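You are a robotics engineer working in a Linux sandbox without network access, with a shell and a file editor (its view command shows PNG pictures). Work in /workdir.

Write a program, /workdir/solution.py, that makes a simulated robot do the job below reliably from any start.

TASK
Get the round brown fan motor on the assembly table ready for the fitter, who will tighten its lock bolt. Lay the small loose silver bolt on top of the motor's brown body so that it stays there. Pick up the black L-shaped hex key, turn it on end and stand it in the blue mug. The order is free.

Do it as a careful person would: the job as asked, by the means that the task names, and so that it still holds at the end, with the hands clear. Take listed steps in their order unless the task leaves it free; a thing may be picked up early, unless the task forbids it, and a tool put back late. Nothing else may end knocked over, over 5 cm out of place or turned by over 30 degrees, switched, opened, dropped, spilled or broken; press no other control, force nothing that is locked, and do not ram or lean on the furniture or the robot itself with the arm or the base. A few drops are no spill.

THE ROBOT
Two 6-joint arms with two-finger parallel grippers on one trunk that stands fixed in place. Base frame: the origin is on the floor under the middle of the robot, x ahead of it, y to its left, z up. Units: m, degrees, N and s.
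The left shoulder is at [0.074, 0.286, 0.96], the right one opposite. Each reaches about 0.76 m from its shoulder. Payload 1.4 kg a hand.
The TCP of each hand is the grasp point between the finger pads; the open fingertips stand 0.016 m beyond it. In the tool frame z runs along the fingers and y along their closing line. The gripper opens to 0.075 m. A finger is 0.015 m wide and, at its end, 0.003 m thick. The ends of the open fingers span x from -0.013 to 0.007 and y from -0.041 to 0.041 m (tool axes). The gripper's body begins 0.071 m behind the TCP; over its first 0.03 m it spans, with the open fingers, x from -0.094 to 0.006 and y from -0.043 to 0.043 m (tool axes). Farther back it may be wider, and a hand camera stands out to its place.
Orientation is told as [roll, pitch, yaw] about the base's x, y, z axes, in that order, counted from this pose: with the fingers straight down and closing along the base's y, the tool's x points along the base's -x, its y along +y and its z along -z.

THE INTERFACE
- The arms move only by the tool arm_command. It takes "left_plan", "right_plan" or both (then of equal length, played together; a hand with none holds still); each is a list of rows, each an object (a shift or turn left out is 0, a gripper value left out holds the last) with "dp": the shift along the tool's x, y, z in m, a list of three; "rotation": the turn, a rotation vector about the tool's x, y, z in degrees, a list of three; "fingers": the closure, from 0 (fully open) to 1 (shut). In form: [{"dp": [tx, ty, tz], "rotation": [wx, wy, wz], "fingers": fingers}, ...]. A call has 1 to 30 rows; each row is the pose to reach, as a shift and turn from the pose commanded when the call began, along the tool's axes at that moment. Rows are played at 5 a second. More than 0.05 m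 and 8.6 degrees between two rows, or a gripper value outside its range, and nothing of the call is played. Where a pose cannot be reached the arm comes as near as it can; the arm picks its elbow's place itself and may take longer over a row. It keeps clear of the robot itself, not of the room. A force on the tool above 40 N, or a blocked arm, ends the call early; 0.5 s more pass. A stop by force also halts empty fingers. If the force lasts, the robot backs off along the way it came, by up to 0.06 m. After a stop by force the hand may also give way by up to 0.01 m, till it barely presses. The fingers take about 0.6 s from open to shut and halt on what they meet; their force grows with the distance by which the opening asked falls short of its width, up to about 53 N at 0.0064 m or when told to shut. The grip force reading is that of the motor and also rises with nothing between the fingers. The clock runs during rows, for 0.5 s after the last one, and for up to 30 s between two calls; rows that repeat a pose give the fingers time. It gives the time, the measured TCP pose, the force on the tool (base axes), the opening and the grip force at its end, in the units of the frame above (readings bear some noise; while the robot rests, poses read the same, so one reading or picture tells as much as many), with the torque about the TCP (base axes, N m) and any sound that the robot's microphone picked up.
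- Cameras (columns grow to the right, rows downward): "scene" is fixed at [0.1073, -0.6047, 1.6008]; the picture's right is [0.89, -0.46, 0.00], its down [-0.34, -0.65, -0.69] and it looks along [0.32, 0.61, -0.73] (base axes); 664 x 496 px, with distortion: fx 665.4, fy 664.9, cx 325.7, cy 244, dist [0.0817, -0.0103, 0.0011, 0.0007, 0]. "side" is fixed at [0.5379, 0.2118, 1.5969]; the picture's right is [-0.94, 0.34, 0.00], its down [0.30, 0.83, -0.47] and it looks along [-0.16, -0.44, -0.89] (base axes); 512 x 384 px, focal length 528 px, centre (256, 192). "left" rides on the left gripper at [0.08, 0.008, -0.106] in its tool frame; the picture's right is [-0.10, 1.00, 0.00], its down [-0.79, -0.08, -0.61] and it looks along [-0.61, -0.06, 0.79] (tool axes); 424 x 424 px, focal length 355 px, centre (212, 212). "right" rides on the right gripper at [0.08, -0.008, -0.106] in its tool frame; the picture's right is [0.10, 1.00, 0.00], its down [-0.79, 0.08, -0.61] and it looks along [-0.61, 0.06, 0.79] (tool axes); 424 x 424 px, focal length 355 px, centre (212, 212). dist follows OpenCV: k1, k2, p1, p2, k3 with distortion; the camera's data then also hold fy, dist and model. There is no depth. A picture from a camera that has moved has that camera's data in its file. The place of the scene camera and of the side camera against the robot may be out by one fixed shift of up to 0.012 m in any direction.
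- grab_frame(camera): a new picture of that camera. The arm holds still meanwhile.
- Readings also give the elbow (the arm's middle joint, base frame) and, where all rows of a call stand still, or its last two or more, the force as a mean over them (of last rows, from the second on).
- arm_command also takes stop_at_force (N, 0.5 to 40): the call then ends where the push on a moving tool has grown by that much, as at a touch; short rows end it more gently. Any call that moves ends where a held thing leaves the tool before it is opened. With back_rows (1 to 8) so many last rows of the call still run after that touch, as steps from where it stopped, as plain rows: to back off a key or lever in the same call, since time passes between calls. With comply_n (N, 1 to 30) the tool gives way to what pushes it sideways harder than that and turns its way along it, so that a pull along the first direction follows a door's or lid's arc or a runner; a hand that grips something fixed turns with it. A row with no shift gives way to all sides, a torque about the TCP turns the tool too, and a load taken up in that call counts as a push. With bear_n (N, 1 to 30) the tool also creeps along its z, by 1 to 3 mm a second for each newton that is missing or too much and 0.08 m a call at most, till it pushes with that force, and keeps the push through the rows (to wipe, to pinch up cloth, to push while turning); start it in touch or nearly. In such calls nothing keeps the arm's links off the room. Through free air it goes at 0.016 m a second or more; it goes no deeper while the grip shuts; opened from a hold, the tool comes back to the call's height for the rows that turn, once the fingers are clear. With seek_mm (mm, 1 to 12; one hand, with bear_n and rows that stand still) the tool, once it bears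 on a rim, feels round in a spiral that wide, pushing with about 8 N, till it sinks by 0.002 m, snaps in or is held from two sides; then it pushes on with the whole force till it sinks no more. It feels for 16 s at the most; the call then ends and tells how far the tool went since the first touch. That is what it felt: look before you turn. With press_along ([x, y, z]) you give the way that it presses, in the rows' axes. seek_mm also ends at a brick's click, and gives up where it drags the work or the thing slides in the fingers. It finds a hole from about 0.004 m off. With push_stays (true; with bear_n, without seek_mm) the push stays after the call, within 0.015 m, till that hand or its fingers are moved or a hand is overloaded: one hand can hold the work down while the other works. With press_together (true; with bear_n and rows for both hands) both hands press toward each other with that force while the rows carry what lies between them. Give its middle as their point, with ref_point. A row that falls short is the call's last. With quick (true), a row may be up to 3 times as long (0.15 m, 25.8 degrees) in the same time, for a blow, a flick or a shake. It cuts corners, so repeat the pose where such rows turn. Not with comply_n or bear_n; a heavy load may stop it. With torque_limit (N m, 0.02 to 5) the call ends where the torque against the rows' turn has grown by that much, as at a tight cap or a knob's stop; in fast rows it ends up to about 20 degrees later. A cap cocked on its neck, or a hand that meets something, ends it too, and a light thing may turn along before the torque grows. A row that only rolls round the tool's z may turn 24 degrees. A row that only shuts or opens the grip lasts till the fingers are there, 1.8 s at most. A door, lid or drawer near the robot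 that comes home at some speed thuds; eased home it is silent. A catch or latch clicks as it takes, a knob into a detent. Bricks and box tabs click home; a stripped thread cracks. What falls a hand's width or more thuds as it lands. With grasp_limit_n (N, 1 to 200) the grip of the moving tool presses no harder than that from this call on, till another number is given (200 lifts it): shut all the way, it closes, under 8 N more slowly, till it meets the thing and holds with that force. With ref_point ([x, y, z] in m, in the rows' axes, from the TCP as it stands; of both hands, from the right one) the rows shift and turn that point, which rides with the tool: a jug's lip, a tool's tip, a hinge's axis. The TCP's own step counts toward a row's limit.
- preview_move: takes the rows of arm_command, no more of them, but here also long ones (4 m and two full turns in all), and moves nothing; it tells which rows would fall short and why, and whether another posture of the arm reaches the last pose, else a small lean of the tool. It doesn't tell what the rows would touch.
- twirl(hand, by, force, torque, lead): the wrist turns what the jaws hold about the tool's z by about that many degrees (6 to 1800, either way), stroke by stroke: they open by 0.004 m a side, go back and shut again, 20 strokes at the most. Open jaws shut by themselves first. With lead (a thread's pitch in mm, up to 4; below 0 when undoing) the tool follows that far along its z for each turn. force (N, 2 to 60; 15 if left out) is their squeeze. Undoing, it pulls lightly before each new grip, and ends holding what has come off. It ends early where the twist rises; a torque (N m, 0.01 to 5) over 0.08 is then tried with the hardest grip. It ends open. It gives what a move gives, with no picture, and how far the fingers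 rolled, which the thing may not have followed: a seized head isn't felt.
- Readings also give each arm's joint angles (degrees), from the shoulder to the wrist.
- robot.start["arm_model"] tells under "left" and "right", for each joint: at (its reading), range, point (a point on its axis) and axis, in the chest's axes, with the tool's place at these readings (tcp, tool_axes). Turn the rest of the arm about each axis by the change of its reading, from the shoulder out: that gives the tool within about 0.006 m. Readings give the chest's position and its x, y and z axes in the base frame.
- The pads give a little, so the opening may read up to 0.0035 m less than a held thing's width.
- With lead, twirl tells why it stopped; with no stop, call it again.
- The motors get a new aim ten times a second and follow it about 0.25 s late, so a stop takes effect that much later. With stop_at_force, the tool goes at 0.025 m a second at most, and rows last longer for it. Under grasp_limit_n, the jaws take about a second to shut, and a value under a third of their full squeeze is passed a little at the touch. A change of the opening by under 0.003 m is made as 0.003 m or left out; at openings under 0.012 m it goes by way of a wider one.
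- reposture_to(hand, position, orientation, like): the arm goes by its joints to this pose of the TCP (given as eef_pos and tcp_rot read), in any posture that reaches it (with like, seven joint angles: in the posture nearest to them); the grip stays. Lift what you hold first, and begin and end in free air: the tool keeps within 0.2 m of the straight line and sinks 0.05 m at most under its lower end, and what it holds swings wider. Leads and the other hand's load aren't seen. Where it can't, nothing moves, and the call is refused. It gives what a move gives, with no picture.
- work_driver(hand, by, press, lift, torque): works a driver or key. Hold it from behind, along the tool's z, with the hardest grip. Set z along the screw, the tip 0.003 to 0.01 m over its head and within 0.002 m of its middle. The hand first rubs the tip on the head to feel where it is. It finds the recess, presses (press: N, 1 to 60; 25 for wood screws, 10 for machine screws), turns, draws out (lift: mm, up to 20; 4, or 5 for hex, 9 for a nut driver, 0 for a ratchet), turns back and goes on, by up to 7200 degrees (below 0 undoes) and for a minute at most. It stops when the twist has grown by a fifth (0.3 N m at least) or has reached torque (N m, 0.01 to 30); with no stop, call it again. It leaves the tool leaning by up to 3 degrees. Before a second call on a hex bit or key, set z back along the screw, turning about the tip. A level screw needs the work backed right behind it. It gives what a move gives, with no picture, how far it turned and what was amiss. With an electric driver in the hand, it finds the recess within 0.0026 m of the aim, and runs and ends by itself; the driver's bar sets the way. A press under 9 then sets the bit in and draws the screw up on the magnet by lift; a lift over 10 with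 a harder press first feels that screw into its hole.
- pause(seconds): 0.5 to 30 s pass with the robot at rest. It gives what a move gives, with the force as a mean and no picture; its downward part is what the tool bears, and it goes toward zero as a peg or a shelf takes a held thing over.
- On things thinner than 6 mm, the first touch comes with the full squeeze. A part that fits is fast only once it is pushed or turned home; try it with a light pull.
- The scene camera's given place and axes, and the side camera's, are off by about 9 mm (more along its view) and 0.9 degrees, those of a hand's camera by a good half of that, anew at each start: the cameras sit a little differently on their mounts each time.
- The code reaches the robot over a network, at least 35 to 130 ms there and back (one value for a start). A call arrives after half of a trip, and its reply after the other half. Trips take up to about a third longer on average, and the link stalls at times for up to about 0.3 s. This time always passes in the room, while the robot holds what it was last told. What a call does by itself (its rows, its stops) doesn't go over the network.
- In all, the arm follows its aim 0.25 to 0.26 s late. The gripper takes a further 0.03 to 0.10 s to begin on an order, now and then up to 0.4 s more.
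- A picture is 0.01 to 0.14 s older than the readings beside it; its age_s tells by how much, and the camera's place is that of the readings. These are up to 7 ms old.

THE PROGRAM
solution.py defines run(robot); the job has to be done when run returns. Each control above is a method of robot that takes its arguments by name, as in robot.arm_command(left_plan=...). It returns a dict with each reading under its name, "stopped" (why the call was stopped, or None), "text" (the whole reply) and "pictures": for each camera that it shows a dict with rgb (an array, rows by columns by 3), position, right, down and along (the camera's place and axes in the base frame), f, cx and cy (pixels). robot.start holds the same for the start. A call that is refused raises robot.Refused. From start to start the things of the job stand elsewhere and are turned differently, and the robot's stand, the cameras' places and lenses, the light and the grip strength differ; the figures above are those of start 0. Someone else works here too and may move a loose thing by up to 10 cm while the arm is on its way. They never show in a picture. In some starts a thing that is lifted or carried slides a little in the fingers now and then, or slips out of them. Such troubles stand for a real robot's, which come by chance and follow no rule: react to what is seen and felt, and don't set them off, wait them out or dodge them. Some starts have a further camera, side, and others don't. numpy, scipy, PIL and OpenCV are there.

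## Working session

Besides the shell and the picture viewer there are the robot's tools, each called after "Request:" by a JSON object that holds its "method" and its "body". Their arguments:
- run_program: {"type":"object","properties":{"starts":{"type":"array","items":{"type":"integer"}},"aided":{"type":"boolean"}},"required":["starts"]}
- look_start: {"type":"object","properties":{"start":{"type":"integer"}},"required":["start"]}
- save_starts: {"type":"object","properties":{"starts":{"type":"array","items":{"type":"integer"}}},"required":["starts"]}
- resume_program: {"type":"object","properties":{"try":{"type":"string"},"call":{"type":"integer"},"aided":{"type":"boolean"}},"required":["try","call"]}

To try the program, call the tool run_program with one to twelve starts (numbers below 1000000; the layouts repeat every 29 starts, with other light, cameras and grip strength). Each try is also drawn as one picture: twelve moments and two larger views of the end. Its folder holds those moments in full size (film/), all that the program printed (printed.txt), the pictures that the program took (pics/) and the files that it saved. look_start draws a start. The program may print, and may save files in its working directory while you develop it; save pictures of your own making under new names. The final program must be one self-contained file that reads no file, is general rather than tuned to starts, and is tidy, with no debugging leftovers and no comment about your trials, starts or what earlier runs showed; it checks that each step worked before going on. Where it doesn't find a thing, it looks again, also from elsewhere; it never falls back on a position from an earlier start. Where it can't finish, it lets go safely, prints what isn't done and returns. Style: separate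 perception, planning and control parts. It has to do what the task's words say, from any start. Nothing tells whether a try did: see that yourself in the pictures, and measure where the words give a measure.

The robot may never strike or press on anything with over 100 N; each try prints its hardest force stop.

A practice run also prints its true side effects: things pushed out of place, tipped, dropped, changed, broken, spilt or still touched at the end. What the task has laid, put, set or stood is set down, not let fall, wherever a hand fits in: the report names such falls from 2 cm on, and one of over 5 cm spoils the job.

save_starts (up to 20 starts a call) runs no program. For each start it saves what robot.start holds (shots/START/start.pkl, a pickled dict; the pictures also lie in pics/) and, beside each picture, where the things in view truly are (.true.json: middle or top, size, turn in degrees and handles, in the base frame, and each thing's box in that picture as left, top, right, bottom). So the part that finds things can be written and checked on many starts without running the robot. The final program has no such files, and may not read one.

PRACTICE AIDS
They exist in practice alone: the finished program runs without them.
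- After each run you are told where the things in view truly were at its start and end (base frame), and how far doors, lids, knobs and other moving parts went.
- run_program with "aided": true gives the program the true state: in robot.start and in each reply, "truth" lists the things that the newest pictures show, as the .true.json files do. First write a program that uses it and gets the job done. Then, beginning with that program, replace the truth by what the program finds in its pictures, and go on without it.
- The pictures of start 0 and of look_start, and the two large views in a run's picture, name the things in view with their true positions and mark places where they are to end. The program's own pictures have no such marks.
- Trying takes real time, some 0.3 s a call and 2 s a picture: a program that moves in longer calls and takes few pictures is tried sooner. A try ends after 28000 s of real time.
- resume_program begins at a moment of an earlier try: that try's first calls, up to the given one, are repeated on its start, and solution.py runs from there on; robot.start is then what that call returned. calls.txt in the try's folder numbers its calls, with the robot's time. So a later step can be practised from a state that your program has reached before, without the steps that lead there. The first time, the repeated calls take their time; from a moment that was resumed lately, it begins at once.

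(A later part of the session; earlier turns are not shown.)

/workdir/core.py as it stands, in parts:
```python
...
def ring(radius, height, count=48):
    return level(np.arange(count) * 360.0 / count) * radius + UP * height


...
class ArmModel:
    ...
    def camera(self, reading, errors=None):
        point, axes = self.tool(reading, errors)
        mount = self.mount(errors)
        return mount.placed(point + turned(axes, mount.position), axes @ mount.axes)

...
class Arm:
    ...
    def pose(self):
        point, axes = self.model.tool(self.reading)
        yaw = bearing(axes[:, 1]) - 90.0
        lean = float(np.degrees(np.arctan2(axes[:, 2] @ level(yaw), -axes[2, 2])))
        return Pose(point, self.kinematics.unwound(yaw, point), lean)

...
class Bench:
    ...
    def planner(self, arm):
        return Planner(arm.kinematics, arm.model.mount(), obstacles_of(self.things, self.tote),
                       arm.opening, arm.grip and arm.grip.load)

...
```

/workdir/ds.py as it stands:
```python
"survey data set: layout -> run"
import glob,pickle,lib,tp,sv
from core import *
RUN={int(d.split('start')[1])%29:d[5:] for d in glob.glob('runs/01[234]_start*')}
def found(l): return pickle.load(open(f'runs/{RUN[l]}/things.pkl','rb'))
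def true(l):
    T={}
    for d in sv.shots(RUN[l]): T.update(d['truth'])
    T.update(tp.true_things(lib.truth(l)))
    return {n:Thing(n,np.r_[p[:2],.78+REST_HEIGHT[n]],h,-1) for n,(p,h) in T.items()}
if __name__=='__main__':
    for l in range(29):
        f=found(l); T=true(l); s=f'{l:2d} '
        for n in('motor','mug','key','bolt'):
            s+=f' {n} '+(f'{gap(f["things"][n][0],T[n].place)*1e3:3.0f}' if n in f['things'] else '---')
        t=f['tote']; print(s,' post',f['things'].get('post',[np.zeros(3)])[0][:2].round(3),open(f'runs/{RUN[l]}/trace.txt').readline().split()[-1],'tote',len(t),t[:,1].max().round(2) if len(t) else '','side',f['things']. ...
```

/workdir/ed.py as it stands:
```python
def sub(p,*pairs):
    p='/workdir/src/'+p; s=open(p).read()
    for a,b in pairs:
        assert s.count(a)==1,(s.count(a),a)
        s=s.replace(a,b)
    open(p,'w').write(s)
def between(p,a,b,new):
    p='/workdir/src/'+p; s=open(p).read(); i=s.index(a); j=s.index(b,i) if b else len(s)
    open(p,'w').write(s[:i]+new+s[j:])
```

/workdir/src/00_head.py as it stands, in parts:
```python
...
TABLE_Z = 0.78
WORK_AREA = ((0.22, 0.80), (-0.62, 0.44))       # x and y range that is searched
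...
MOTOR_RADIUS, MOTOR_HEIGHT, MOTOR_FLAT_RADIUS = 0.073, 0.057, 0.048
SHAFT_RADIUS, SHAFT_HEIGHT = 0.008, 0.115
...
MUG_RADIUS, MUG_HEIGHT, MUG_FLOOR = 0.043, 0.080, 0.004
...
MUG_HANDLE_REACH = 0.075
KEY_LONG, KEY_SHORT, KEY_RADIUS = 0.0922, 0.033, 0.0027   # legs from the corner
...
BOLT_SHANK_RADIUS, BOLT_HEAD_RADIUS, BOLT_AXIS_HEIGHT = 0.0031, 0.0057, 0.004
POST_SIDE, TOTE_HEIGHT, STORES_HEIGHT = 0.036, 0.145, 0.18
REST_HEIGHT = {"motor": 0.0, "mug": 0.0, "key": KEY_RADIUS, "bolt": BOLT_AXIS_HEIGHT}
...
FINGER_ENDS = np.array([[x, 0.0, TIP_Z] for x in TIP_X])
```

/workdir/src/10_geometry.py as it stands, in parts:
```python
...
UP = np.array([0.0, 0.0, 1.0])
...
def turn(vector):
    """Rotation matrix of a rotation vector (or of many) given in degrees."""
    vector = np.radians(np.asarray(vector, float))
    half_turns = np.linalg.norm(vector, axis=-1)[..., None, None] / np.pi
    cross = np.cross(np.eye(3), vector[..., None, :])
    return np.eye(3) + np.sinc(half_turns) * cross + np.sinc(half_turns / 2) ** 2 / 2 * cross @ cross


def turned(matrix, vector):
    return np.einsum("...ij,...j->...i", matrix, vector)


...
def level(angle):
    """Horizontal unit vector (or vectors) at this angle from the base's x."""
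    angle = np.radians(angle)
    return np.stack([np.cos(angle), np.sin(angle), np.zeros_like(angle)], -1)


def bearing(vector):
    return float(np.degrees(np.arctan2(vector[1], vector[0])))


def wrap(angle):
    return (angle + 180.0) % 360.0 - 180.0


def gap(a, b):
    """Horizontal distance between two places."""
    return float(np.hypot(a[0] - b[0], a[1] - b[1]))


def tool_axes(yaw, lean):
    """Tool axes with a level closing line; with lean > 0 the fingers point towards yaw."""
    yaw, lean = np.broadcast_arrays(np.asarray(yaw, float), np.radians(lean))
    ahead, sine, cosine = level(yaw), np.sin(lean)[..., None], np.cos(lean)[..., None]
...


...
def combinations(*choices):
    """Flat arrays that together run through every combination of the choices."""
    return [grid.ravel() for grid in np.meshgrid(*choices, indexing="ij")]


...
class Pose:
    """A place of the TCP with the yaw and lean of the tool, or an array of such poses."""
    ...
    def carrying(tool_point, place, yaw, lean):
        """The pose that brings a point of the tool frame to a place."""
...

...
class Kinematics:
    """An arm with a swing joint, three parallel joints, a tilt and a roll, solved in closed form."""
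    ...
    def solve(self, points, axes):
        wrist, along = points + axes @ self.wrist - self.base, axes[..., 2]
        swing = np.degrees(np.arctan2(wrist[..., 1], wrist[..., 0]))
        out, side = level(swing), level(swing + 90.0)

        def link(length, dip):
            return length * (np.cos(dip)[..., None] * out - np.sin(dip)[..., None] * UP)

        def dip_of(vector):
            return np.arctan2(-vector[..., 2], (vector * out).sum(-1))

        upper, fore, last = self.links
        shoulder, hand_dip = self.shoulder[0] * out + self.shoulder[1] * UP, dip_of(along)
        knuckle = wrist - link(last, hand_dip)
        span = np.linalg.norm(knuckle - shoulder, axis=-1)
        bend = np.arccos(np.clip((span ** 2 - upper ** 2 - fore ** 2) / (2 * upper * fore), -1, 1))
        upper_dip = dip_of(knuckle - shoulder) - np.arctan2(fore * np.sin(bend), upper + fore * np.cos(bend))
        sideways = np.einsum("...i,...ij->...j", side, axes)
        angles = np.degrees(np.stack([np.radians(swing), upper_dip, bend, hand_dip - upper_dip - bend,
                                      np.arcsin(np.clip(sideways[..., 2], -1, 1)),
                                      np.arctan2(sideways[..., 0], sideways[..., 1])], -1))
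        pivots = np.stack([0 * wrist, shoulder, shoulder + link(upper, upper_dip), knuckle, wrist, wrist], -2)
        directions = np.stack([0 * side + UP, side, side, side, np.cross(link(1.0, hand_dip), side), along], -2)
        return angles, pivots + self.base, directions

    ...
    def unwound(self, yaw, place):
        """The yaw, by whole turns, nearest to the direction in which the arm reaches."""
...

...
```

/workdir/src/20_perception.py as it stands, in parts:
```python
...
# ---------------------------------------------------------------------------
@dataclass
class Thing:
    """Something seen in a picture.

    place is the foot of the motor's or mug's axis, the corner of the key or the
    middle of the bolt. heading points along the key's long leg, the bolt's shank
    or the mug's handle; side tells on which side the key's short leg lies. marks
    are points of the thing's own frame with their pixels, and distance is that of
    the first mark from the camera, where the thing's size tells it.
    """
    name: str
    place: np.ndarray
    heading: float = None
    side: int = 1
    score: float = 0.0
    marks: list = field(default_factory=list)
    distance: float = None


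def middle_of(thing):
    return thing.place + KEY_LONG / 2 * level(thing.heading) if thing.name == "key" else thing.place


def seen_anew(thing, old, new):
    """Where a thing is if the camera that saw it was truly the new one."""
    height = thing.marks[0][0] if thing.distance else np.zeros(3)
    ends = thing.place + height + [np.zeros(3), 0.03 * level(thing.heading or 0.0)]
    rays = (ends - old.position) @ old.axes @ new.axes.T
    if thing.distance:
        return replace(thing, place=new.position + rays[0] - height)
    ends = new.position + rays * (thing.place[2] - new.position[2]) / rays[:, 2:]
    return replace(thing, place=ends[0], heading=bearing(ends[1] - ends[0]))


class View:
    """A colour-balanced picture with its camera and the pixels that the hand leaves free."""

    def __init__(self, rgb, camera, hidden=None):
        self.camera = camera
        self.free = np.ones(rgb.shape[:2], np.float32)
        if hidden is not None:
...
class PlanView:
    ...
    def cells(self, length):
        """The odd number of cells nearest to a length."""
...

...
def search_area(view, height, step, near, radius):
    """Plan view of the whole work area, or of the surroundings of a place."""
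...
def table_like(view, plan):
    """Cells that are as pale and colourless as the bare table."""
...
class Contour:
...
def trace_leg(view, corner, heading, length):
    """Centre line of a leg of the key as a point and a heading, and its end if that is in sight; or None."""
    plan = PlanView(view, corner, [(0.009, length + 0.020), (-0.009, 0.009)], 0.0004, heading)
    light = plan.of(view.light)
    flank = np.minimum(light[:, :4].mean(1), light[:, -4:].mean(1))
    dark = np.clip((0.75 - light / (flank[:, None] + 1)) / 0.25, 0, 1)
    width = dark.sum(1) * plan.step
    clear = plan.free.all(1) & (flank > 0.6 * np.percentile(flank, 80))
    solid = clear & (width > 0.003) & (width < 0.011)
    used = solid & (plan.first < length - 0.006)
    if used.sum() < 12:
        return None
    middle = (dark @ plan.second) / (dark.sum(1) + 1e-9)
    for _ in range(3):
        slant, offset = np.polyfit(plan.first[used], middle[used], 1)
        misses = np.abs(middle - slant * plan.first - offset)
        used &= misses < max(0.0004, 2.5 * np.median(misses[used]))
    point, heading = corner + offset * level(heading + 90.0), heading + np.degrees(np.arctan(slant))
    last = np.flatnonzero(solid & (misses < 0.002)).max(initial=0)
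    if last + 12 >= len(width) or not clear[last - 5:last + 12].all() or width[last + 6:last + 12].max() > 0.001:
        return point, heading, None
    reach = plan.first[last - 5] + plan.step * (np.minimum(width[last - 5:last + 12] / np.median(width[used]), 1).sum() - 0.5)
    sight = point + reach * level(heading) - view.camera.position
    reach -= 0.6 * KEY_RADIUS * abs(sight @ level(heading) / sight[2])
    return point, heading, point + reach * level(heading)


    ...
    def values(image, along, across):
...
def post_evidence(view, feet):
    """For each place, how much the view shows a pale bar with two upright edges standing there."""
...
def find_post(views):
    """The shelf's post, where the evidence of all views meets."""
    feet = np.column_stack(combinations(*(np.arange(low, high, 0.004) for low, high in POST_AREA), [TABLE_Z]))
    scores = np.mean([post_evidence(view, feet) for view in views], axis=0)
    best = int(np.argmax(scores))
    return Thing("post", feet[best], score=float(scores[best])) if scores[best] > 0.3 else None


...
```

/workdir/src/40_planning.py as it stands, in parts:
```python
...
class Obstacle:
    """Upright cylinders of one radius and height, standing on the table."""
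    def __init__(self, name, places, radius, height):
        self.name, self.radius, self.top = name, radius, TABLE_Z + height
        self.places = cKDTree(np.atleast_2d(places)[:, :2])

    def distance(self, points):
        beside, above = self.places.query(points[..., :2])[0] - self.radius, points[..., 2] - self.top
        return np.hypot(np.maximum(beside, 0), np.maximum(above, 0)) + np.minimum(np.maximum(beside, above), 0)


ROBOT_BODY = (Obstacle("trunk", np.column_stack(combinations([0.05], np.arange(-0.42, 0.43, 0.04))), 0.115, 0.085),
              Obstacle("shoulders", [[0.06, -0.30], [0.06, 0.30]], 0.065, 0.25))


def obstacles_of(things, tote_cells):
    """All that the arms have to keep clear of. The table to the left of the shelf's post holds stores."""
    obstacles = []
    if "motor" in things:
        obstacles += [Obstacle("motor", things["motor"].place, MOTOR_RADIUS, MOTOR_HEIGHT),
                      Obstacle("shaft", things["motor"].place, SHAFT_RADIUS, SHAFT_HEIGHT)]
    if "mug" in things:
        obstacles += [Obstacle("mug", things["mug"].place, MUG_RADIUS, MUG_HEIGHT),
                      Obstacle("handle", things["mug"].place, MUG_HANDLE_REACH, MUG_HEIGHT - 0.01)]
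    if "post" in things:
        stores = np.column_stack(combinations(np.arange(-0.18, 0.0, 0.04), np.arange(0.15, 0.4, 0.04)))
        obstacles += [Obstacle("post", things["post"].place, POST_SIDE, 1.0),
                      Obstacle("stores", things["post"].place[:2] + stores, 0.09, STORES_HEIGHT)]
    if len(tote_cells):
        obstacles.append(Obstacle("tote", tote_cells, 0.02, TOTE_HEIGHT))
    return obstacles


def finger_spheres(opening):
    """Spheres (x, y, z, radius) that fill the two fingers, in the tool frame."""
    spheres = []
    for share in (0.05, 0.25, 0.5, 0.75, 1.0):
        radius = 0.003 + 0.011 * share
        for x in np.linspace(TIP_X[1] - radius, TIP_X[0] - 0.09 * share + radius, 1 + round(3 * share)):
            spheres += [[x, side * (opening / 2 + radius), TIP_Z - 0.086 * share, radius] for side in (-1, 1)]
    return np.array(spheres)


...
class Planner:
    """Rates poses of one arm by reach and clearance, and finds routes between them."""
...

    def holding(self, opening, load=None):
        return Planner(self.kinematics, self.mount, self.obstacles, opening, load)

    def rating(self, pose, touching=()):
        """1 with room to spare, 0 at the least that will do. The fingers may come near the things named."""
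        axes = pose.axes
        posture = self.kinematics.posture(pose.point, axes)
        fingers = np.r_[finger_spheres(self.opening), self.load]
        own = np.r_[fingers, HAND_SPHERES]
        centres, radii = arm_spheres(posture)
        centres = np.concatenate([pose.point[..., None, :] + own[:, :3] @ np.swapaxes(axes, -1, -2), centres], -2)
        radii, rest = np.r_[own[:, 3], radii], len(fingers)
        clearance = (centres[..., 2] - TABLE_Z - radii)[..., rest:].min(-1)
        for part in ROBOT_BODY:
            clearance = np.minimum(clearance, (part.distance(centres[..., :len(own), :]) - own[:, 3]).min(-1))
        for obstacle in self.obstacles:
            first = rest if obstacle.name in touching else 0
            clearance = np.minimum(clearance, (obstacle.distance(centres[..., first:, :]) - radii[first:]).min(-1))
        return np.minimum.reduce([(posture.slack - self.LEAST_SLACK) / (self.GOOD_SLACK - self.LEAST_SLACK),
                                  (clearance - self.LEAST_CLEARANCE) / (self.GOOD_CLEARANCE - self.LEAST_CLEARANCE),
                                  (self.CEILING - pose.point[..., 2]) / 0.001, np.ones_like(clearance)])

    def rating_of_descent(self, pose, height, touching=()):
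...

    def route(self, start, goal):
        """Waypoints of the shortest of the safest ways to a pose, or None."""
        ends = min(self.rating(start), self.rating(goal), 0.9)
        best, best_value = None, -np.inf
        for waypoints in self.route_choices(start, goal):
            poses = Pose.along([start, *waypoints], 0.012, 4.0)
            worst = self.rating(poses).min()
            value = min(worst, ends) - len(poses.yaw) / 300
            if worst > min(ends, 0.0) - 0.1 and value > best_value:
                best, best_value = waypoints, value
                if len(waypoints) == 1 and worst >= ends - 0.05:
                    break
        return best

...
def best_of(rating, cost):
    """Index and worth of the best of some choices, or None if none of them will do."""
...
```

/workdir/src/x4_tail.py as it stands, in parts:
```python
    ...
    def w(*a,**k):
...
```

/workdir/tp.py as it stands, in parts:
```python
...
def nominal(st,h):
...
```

```bash
cd /workdir && cp -r src src_v1 && cat > e.py <<'E'
from ed import *
sub('10_geometry.py',('    return float(np.degrees(np.arctan2(vector[1], vector[0])))','    return np.degrees(np.arctan2(vector[..., 1], vector[..., 0]))'),
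 ('swing = np.degrees(np.arctan2(wrist[..., 1], wrist[..., 0]))','swing = bearing(wrist)'))
sub('20_perception.py',('''def seen_anew(''','''def points_of(thing):
    """Points along the lying key, from the corner to the tip and then along the short leg, or along the bolt."""
    if thing.name == "bolt":
        along, across = np.linspace(-0.013, 0.013, 3), np.zeros(3)
    else:
        along, across = np.r_[np.linspace(0.0, KEY_LONG, 6), 0, 0], np.r_[np.zeros(6), 0.5, 1] * KEY_SHORT * thing.side
    heading = np.asarray(thing.heading)[..., None]
    return thing.place[..., None, :] + along[:, None] * level(heading) + across[:, None] * level(heading + 90.0)


def seen_anew('''),
('''    scores = np.mean([post_evidence(view, feet) for view in views], axis=0)
    best = int(np.argmax(scores))
    return Thing("post", feet[best], score=float(scores[best])) if scores[best] > 0.3 else None
''','''    scores = sum((post_evidence(view, feet) for view in views), np.zeros(len(feet)))
    best = int(np.argmax(scores))
    return Thing("post", feet[best], score=float(scores[best])) if scores[best] > 0.6 else None


def find_bare_table(view):
    """Cells in the middle of a stretch of bare table."""
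    plan = search_area(view, 0.0, 0.005, None, None)
    return plan.points[cv2.blur(table_like(view, plan).astype(np.float32), (plan.cells(0.06),) * 2) > 0.85]
'''),
('''    solid = clear & (width > 0.003) & (width < 0.011)
''','''    solid = clear & (width > 0.003) & (width < 0.011)
'''))
between('40_planning.py','def obstacles_of(','def finger_spheres(','''def obstacles_of(things, tote_cells, bold):
    """All that the arms have to keep clear of; what is only guessed at gets less room if bold.

    Guessed at are the mug's handle, which may point anywhere, the key, which may stand
    in the mug unless it is known to be elsewhere, and the stores to the left of the post.
    """
    obstacles, doubt = [Obstacle("table", [0.0, 0.0], 2.0, 0.0)], 0.025 * bold
    if "motor" in things:
        obstacles += [Obstacle("motor", things["motor"].place, MOTOR_RADIUS, MOTOR_HEIGHT),
                      Obstacle("shaft", things["motor"].place, SHAFT_RADIUS, SHAFT_HEIGHT)]
    if "mug" in things:
        obstacles += [Obstacle("mug", things["mug"].place, MUG_RADIUS, MUG_HEIGHT),
                      Obstacle("handle", things["mug"].place, MUG_HANDLE_REACH - doubt, MUG_HEIGHT - 0.01)]
        if "key" not in things:
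            obstacles.append(Obstacle("standing key", things["mug"].place, MUG_RADIUS + 0.01, KEY_LONG + 0.008))
    obstacles += [Obstacle(name, points_of(things[name]), 0.008, 0.008) for name in ("key", "bolt") if name in things]
    if "post" in things:
        stores = np.column_stack(combinations(np.arange(-0.18, 0.0, 0.04), np.arange(0.15, 0.4, 0.04)))
        obstacles += [Obstacle("post", things["post"].place, 0.8 * POST_SIDE, 1.0),
                      Obstacle("stores", things["post"].place[:2] + stores, 0.09 - doubt, STORES_HEIGHT)]
    if len(tote_cells):
        obstacles.append(Obstacle("tote", tote_cells, 0.02, TOTE_HEIGHT))
    return obstacles


''')
sub('40_planning.py',('''        self.places = cKDTree(np.atleast_2d(places)[:, :2])

    def distance(self, points):
        beside, above = self.places.query(points[..., :2])[0] - self.radius, points[..., 2] - self.top
''','''        self.places = cKDTree(np.atleast_2d(places)[:, :2])

    def distance(self, points):
        """Distance of each point, negative inside; far from the obstacle it is a lower bound."""
        outside = np.maximum(np.maximum(self.places.mins - points[..., :2], points[..., :2] - self.places.maxes), 0)
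        beside, above = np.hypot(outside[..., 0], outside[..., 1]) - self.radius, points[..., 2] - self.top
        if self.places.n > 1:
            near = np.maximum(beside, above) < 0.08
            beside[near] = self.places.query(points[near][:, :2])[0] - self.radius
'''),
('''    def holding(self, opening, load=None):
        return Planner(self.kinematics, self.mount, self.obstacles, opening, load)
''','''    def holding(self, opening, taken):
        """The planner for a hand with this opening, at or with the thing named."""
        return Planner(self.kinematics, self.mount, [each for each in self.obstacles if each.name != taken], opening)
'''),
('''        radii, rest = np.r_[own[:, 3], radii], len(fingers)
        clearance = (centres[..., 2] - TABLE_Z - radii)[..., rest:].min(-1)
        for part in ROBOT_BODY:
            clearance = np.minimum(clearance, (part.distance(centres[..., :len(own), :]) - own[:, 3]).min(-1))
        for obstacle in self.obstacles:
            first = rest if obstacle.name in touching else 0
''','''        radii = np.r_[own[:, 3], radii]
        clearance = np.min([(part.distance(centres[..., :len(own), :]) - own[:, 3]).min(-1) for part in ROBOT_BODY], axis=0)
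        for obstacle in self.obstacles:
            first = len(fingers) if obstacle.name in touching else 0
'''),
('''    def route(self, start, goal):''','''    def rating_of_grip(self, grip, pose=None):
        """Rating of taking a thing from the table, or of laying it down at another pose."""
        return self.holding(grip.opening, grip.thing.name).rating_of_descent(pose or grip.pose, 0.045, touching=("table",))

    def route(self, start, goal):'''))
between('40_planning.py','@dataclass\nclass Grip','',"""@dataclass
class Grip:
    \"\"\"How a lying thing is taken: the pose, the opening before, the widths expected after, and how good that is.\"\"\"
    thing: Thing
    pose: Pose
    opening: float
    least_width: float
    greatest_width: float
    worth: float = 0.0

    @property
    def load(self):
        \"\"\"Spheres (x, y, z, radius) that fill the held thing, in the tool frame.\"\"\"
        points = (points_of(self.thing) - self.pose.point) @ self.pose.axes
        return np.column_stack([points, np.full(len(points), 0.004)])


NARROW_OPENING, WIDE_OPENING = 0.026, 0.060


def pinch_point(lean, height):
    \"\"\"The point of the finger pads, in the tool frame, that is at this height when the tips touch the table.\"\"\"
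    down = -tool_axes(0.0, lean)[2]
    corner, middle = FINGER_ENDS[int(lean > 0)], FINGER_ENDS.mean(0)
    foot = middle + min(abs(lean) / 40, 1) * (corner - middle)
    return foot + ((corner - foot) @ down - height) * down


def pinch(planner, thing, place, yaw, lean):
    return Pose.carrying(pinch_point(lean, REST_HEIGHT[thing.name]), place, planner.kinematics.unwound(yaw, place), lean)


def grip_across(planner, thing, place, yaw, lean, cost):
    \"\"\"A grip across the bolt's shank or a leg of the key, which runs through the place along yaw.\"\"\"
    return Grip(thing, pinch(planner, thing, place, yaw, lean), NARROW_OPENING, 0.0012, 0.013, -cost)


def pose_like(grip, planner, thing):
    \"\"\"The pose of the same grip on the thing lying otherwise; its place and heading may be arrays.\"\"\"
    swing = thing.heading - grip.thing.heading
    point = thing.place + turned(turn(np.multiply.outer(swing, UP)), grip.pose.point - grip.thing.place)
    return Pose(point, planner.kinematics.unwound(grip.pose.yaw + swing, point), grip.pose.lean + 0 * swing)


def grip_like(grip, planner, thing):
    \"\"\"The same grip on the thing as it is now seen; either end of the bolt will do.\"\"\"
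    if thing.name == "bolt":
        thing = replace(thing, heading=grip.thing.heading + wrap(2 * (thing.heading - grip.thing.heading)) / 2)
    return replace(grip, thing=thing, pose=pose_like(grip, planner, thing))


# --- bolt ------------------------------------------------------------------
BOLT_RELEASE, BOLT_SEAT_RADIUS = 0.046, 0.026


def bolt_grips(planner, bolt):
    \"\"\"Grips on the bolt's two ends, from which it can be laid down at any lean.\"\"\"
    return [Grip(bolt, pinch(planner, bolt, bolt.place, bolt.heading + across, lean),
                 WIDE_OPENING, 0.028, 0.041, -abs(lean - 10) / 80)
            for across, lean in zip(*combinations([-90.0, 90.0], np.arange(-20.0, 41.0, 5.0)))]


def plan_bolt_seat(planner, motor, grip):
    \"\"\"The pose that lays the held bolt on the flat top of the motor, across the near side of the shaft.\"\"\"
    facing = planner.kinematics.facing(motor.place)
    yaws, leans = combinations(facing + np.arange(-90.0, 91.0, 10.0), np.arange(10.0, 66.0, 2.5))
    seats = motor.place + UP * (MOTOR_HEIGHT + BOLT_AXIS_HEIGHT) - BOLT_SEAT_RADIUS * level(yaws)
    poses = Pose.carrying(grip.load[:, :3].mean(0), seats, yaws, leans)
    rating = planner.holding(BOLT_RELEASE, "bolt").rating_of_descent(poses, 0.045, touching=("motor", "shaft"))
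    choice = best_of(rating, np.abs(yaws - facing) / 200 + np.abs(leans - 30) / 100)
    return choice and (poses[choice[0]], choice[1])


# --- key -------------------------------------------------------------------
KEY_RELEASE, KEY_ENTRY_HEIGHT = 0.014, 0.10
KEY_HOLD_FROM_TIP, KEY_HOLD_FROM_CORNER = 0.011, 0.016
KEY_AHEAD_AT_RIM = 0.019      # of the mug's axis, so that the key has little way to tip


def key_grips(planner, key):
    \"\"\"Grips near one end of the long leg, which runs on towards the camera. The corner is the better foot.\"\"\"
    return [grip_across(planner, key, key.place + hold * level(key.heading), key.heading + swing, lean,
                        cost + abs(lean + 8) / 100)
            for hold, swing, cost in ((KEY_LONG - KEY_HOLD_FROM_TIP, 0.0, 0.0), (KEY_HOLD_FROM_CORNER, 180.0, 0.25))
            for lean in np.arange(-28.0, 13.0, 4.0)]


def plan_key_stand(planner, mug, grip):
    \"\"\"The pose that stands the held key on the mug's floor, tilted a little and close to the far rim.\"\"\"
    facing = planner.kinematics.facing(mug.place)
    yaws, tilts, backs = combinations(facing + np.arange(-90.0, 91.0, 10.0), np.arange(10.0, 23.0, 3.0), [0.0, 0.008, 0.016])
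    leans = grip.pose.lean + 90.0 - tilts
    corner, *_, tip, _, short_tip = grip.load[:, :3]
    foot = tip if np.linalg.norm(tip) > np.linalg.norm(corner) else 0.6 * corner + 0.4 * short_tip
    ahead = KEY_AHEAD_AT_RIM - backs - (MUG_HEIGHT - MUG_FLOOR) * np.tan(np.radians(tilts))
    poses = Pose.carrying(foot, mug.place + UP * (MUG_FLOOR + KEY_RADIUS) + ahead[:, None] * level(yaws), yaws, leans)
    rating = planner.holding(KEY_RELEASE, "key").rating_of_descent(poses, KEY_ENTRY_HEIGHT, touching=("mug", "handle"))
    choice = best_of(rating - 9 * ((leans > 80) | (ahead < -0.02)),
                     np.abs(yaws - facing) / 200 + (tilts - 10) / 40 + backs / 0.04)
    return choice and (poses[choice[0]], choice[1])


# --- both ------------------------------------------------------------------
GRIPS = {"bolt": bolt_grips, "key": key_grips}
SEATS = {"bolt": plan_bolt_seat, "key": plan_key_stand}


def plan_grip(planner, thing, holder, wherever=False):
    \"\"\"The best grip from which the thing can be set on or into its holder; wherever: if it lay just right.\"\"\"
    def worth(grip, rating, seat_worth):
        return grip.worth + min(np.sqrt(rating), seat_worth) + 0.2 * (seat_worth - 1)

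    rated = [(grip, 1.0 if wherever else planner.rating_of_grip(grip)) for grip in GRIPS[thing.name](planner, thing)]
    best = None
    for grip, rating in sorted((pair for pair in rated if pair[1] >= 0), key=lambda pair: -worth(*pair, 1.0)):
        if best and best.worth > worth(grip, rating, 1.0) - 0.05:
            break
        seat = SEATS[thing.name](planner, holder, grip)
        if seat and (best is None or worth(grip, rating, seat[1]) > best.worth):
            best = replace(grip, worth=worth(grip, rating, seat[1]))
    return best


def spare_grips(planner, thing):
    \"\"\"The best few of all the grips by which a thing can be lifted.\"\"\"
    holds = [(thing.heading, 0.0, 0.0)]
    if thing.name == "key":
        holds = [(thing.heading, share * KEY_LONG, abs(share - 0.4) / 3) for share in (0.2, 0.4, 0.6, 0.85)]
        holds.append((thing.heading + 90.0 * thing.side, 0.65 * KEY_SHORT, 0.3))
    grips = [grip_across(planner, thing, thing.place + hold * level(heading), heading + swing, lean, cost + abs(lean - 5) / 150)
             for heading, hold, cost in holds for swing in (0.0, 180.0) for lean in np.arange(-20.0, 51.0, 10.0)]
    rated = [(grip, planner.rating_of_grip(grip)) for grip in grips + bolt_grips(planner, thing) * (thing.name == "bolt")]
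    grips = [replace(grip, worth=grip.worth + np.sqrt(rating)) for grip, rating in rated if rating >= 0]
    return sorted(grips, key=lambda grip: -grip.worth)[:6]


def free_spots(planner, grip, bare_cells):
    \"\"\"Ways for a thing to lie on bare table so that this arm can take it with such a grip, and their ratings.\"\"\"
    xs, ys, headings = combinations(*(np.arange(low, high, 0.03) for low, high in WORK_AREA), np.arange(0.0, 360.0, 20.0))
    spots = replace(grip.thing, place=np.column_stack([xs, ys, np.full(len(xs), grip.thing.place[2])]), heading=headings)
    points = points_of(spots)
    room = np.min([obstacle.distance(points).min(1) for obstacle in planner.obstacles
                   if obstacle.name not in ("table", grip.thing.name)], axis=0)
    free = (room > 0.025) & (cKDTree(bare_cells).query(points, distance_upper_bound=0.008)[0].max(1) < 1)
    spots = replace(spots, place=spots.place[free], heading=headings[free])
    rating = np.minimum(planner.rating_of_grip(grip, pose_like(grip, planner, spots)), (room[free] - 0.02) / 0.03)
    return replace(spots, place=spots.place[rating > 0], heading=spots.heading[rating > 0]), rating[rating > 0]


def plan_shift(planners, thing, holder, bare_cells):
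    \"\"\"The arm, the grip and the new spot by which a thing is best laid anew, so that a good grip can be had.\"\"\"
    spares = [(arm, grip) for arm, planner in planners.items() for grip in spare_grips(planner, thing)]
    best, best_worth = None, -np.inf
    for next_planner in planners.values():
        wanted = plan_grip(next_planner, thing, holder, wherever=True)
        spots, ratings = free_spots(next_planner, wanted, bare_cells) if wanted else (None, [])
        for arm, grip in spares if len(ratings) else ():
            poses = pose_like(grip, planners[arm], spots)
            choice = best_of(np.minimum(ratings, planners[arm].rating_of_grip(grip, poses)),
                             np.linalg.norm(poses.point - grip.pose.point, axis=1) + np.abs(poses.yaw - grip.pose.yaw) / 900
                             + 0.15 * (planners[arm] is not next_planner) - grip.worth - wanted.worth)
            if choice and choice[1] > best_worth:
                index, best_worth = choice
                best = arm, grip, poses[index], replace(thing, place=spots.place[index], heading=spots.heading[index])
    return best
""")
E
python3 e.py && python3 build.py dev && cat > cov2.py <<'E'
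from ds import *
import time,sys,os
from tp import nominal
PT=pickle.load(open('post.pkl','rb'))
def world(l):
    th=true(l); p,t=PT[l]; p=p.copy(); p[0]=max(p[0],.553); th['post']=Thing('post',p); return th,t
def planners(l,th,tote,bold=False):
    st=lib.load(l); ob=obstacles_of(th,tote,bold)
    return {h:Planner(Kinematics(st,h),nominal(st,h),ob,.075) for h in('left','right')}
def bare(th):
    return np.column_stack(combinations(np.arange(max(th['post'].place[0]-.265,.32),.7,.005),np.arange(-.5,.35,.005),[.78]))
def solve(l,th,tote,name,holder):
    for bold in(False,True):
        PP=planners(l,th,tote,bold); G={h:plan_grip(P,th[name],th[holder]) for h,P in PP.items()}
        h=max(G,key=lambda h:G[h].worth if G[h] else -9); g=G[h]; s='B'*bold
        if g: s+=f'{h[0]} {g.worth:5.2f} {g.pose.lean:3.0f}>{SEATS[name](PP[h],th[holder],g)[0].lean:2.0f}'
        if g and g.worth>.2: return s
        W=[plan_grip(P,th[name],th[holder],True) for P in PP.values()]; ideal=max([w.worth for w in W if w],default=-9)
        if g and g.worth>ideal-.7: return s+f' ideal {ideal:.2f}'
        sh=plan_shift(PP,th[name],th[holder],bare(th))
        if sh:
            t2=dict(th); t2[name]=sh[3]; w=max((x.worth for P in planners(l,t2,tote,bold).values() if (x:=plan_grip(P,sh[3],th[holder]))),default=-9)
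            return s+f' SHIFT {sh[0][0]} w{sh[1].worth:.2f} l{sh[1].pose.lean:.0f} d{gap(sh[2].point,sh[1].pose.point):.2f} t{sh[2].yaw-sh[1].pose.yaw:.0f} then {w:.2f}'
        if g: return s+' noshift'
    return f'NONE ideal {ideal:.2f}'
if __name__=='__main__':
  for l in map(int,sys.argv[1:] or range(29)):
    th,tote=world(l); t0=time.time(); k=solve(l,th,tote,'key','mug'); th.pop('key')
    print(f'{l:2d} bolt',solve(l,th,tote,'bolt','motor'),'| key',k,f'({time.time()-t0:.0f}s)')
E
export OMP_NUM_THREADS=1; python3 cov2.py
```

```text
 0 bolt r  0.62  -5>30 | key r  0.26   4>72 (0s)
 1 bolt r  0.97  10>30 | key l  0.63  -8>69 (0s)
 2 bolt r  1.00  10>30 | key l  0.29  -4>67 (0s)
 3 bolt r  0.81  -5>30 | key l  0.13  -4>67 SHIFT l w0.73 l20 d0.04 t32 then 0.93 (1s)
 4 bolt r  1.00  10>30 | key r  0.93  -8>72 (0s)
 5 bolt r  1.00  10>30 | key r  0.38   0>77 (0s)
 6 bolt r  0.76  25>30 | key l  0.93  -8>72 (0s)
 7 bolt r  1.00  10>30 | key l  0.44  -4>67 (0s)
 8 bolt r  1.00  10>30 | key r  0.57   0>71 (0s)
 9 bolt r  1.00  10>30 | key l  0.93  -8>72 (0s)
10 bolt r  1.00  10>30 | key r  0.44  -4>67 (0s)
11 bolt r  1.00  10>30 | key r  0.93  -8>72 (0s)
12 bolt r  1.00  10>30 | key r  0.93  -8>72 (0s)
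13 bolt r  0.81  25>30 | key  SHIFT l w0.83 l20 d0.02 t14 then 0.31 (3s)
14 bolt r  1.00  10>30 | key  SHIFT l w0.90 l10 d0.04 t-85 then 0.90 (1s)
15 bolt r  1.00  10>30 | key r  0.82 -24>56 (0s)
16 bolt r  0.72  20>42 | key l -0.45   8>76 SHIFT l w0.97 l10 d0.01 t17 then 0.81 (2s)
17 bolt r  0.94  10>35 | key l  0.01   8>76 SHIFT l w0.97 l10 d0.02 t-65 then 0.87 (2s)
18 bolt l  1.00  10>30 | key l -0.03   4>72 SHIFT l w0.90 l10 d0.21 t81 then 0.93 (1s)
19 bolt r  0.86  10>40 | key l  0.93  -8>72 (0s)
20 bolt r  1.00  10>30 | key l  0.39  -8>72 (1s)
21 bolt r  1.00  10>30 | key  SHIFT l w0.16 l10 d0.30 t3 then 0.89 (1s)
22 bolt r  0.81  20>30 | key l  0.07  -4>76 ideal 0.50 (1s)
23 bolt r  1.00  10>30 | key l  0.86 -12>68 (0s)
24 bolt l  1.00  10>30 | key l  0.49   0>71 (0s)
25 bolt r  0.94  10>35 | key  SHIFT r w0.60 l40 d0.05 t2 then 0.87 (2s)
26 bolt r  0.94  10>35 | key l  0.54  -4>70 (0s)
27 bolt r  1.00  10>30 | key l  0.78  -4>70 (0s)
28 bolt r  1.00  10>30 | key r  0.70 -12>68 (0s)
```

```bash
cd /workdir && cat > cov3.py <<'E'
from cov2 import *
from multiprocessing import Pool
from collections import Counter
def scene(seed):
    rng=np.random.default_rng(seed); l=seed%29; th,tote=world(l); edge=th['post'].place[0]-.29
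    for _ in range(200):
        t={n:replace(x) for n,x in th.items()}; who=rng.choice(['key','bolt','motor','mug'])
        for n in('key','bolt'):
            m=middle_of(t[n]); h=rng.uniform(-180,180); t[n]=replace(t[n],heading=h,place=m-(n=='key')*KEY_LONG/2*level(h))
        t[who].place=t[who].place+rng.uniform(.05,.1)*level(rng.uniform(0,360))
        O=[o for o in obstacles_of(t,tote,True) if o.name not in('table','handle','shaft')]; ok=True
        for n in('key','bolt','motor','mug'):
            P=points_of(t[n]) if n in('key','bolt') else t[n].place+ring(.073 if n=='motor' else .043,.003,16)
            ok&=P[:,0].min()>edge+.02 and min(o.distance(P).min() for o in O if o.name!=n)>(.015 if n in('key','bolt') else .0)
        if ok: return l,t,tote,who
    return l,th,tote,'-'
def go(seed):
    l,t,tote,who=scene(seed); k=solve(l,t,tote,'key','mug'); t2=dict(t); t2.pop('key'); b=solve(l,t2,tote,'bolt','motor')
    for n,r in(('key',k),('bolt',b)):
        if 'NONE' in r or 'then -9' in r: print(seed,l,who,n,r,{n:(middle_of(x)[:2].round(2).tolist(),round(x.heading or 0)) for n,x in t.items()},flush=True)
    return [n+' '+('NONE' if 'NONE' in r else 'B'*r.startswith('B')+('shift' if 'SHIFT' in r else 'direct')) for n,r in(('key',k),('bolt',b))]
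if __name__=='__main__':
    with Pool(2) as p: R=p.map(go,range(int(sys.argv[1]),int(sys.argv[2])),4)
    print(sorted(Counter(sum(R,[])).items()))
E
export OMP_NUM_THREADS=1; time python3 cov3.py 0 290 | tr -d "'" | cut -c1-230
```

```text
[(bolt direct, 281), (bolt shift, 9), (key Bdirect, 1), (key Bshift, 1), (key direct, 221), (key shift, 67)]
real	1m34.179s
user	3m4.958s
sys	0m1.031s
```

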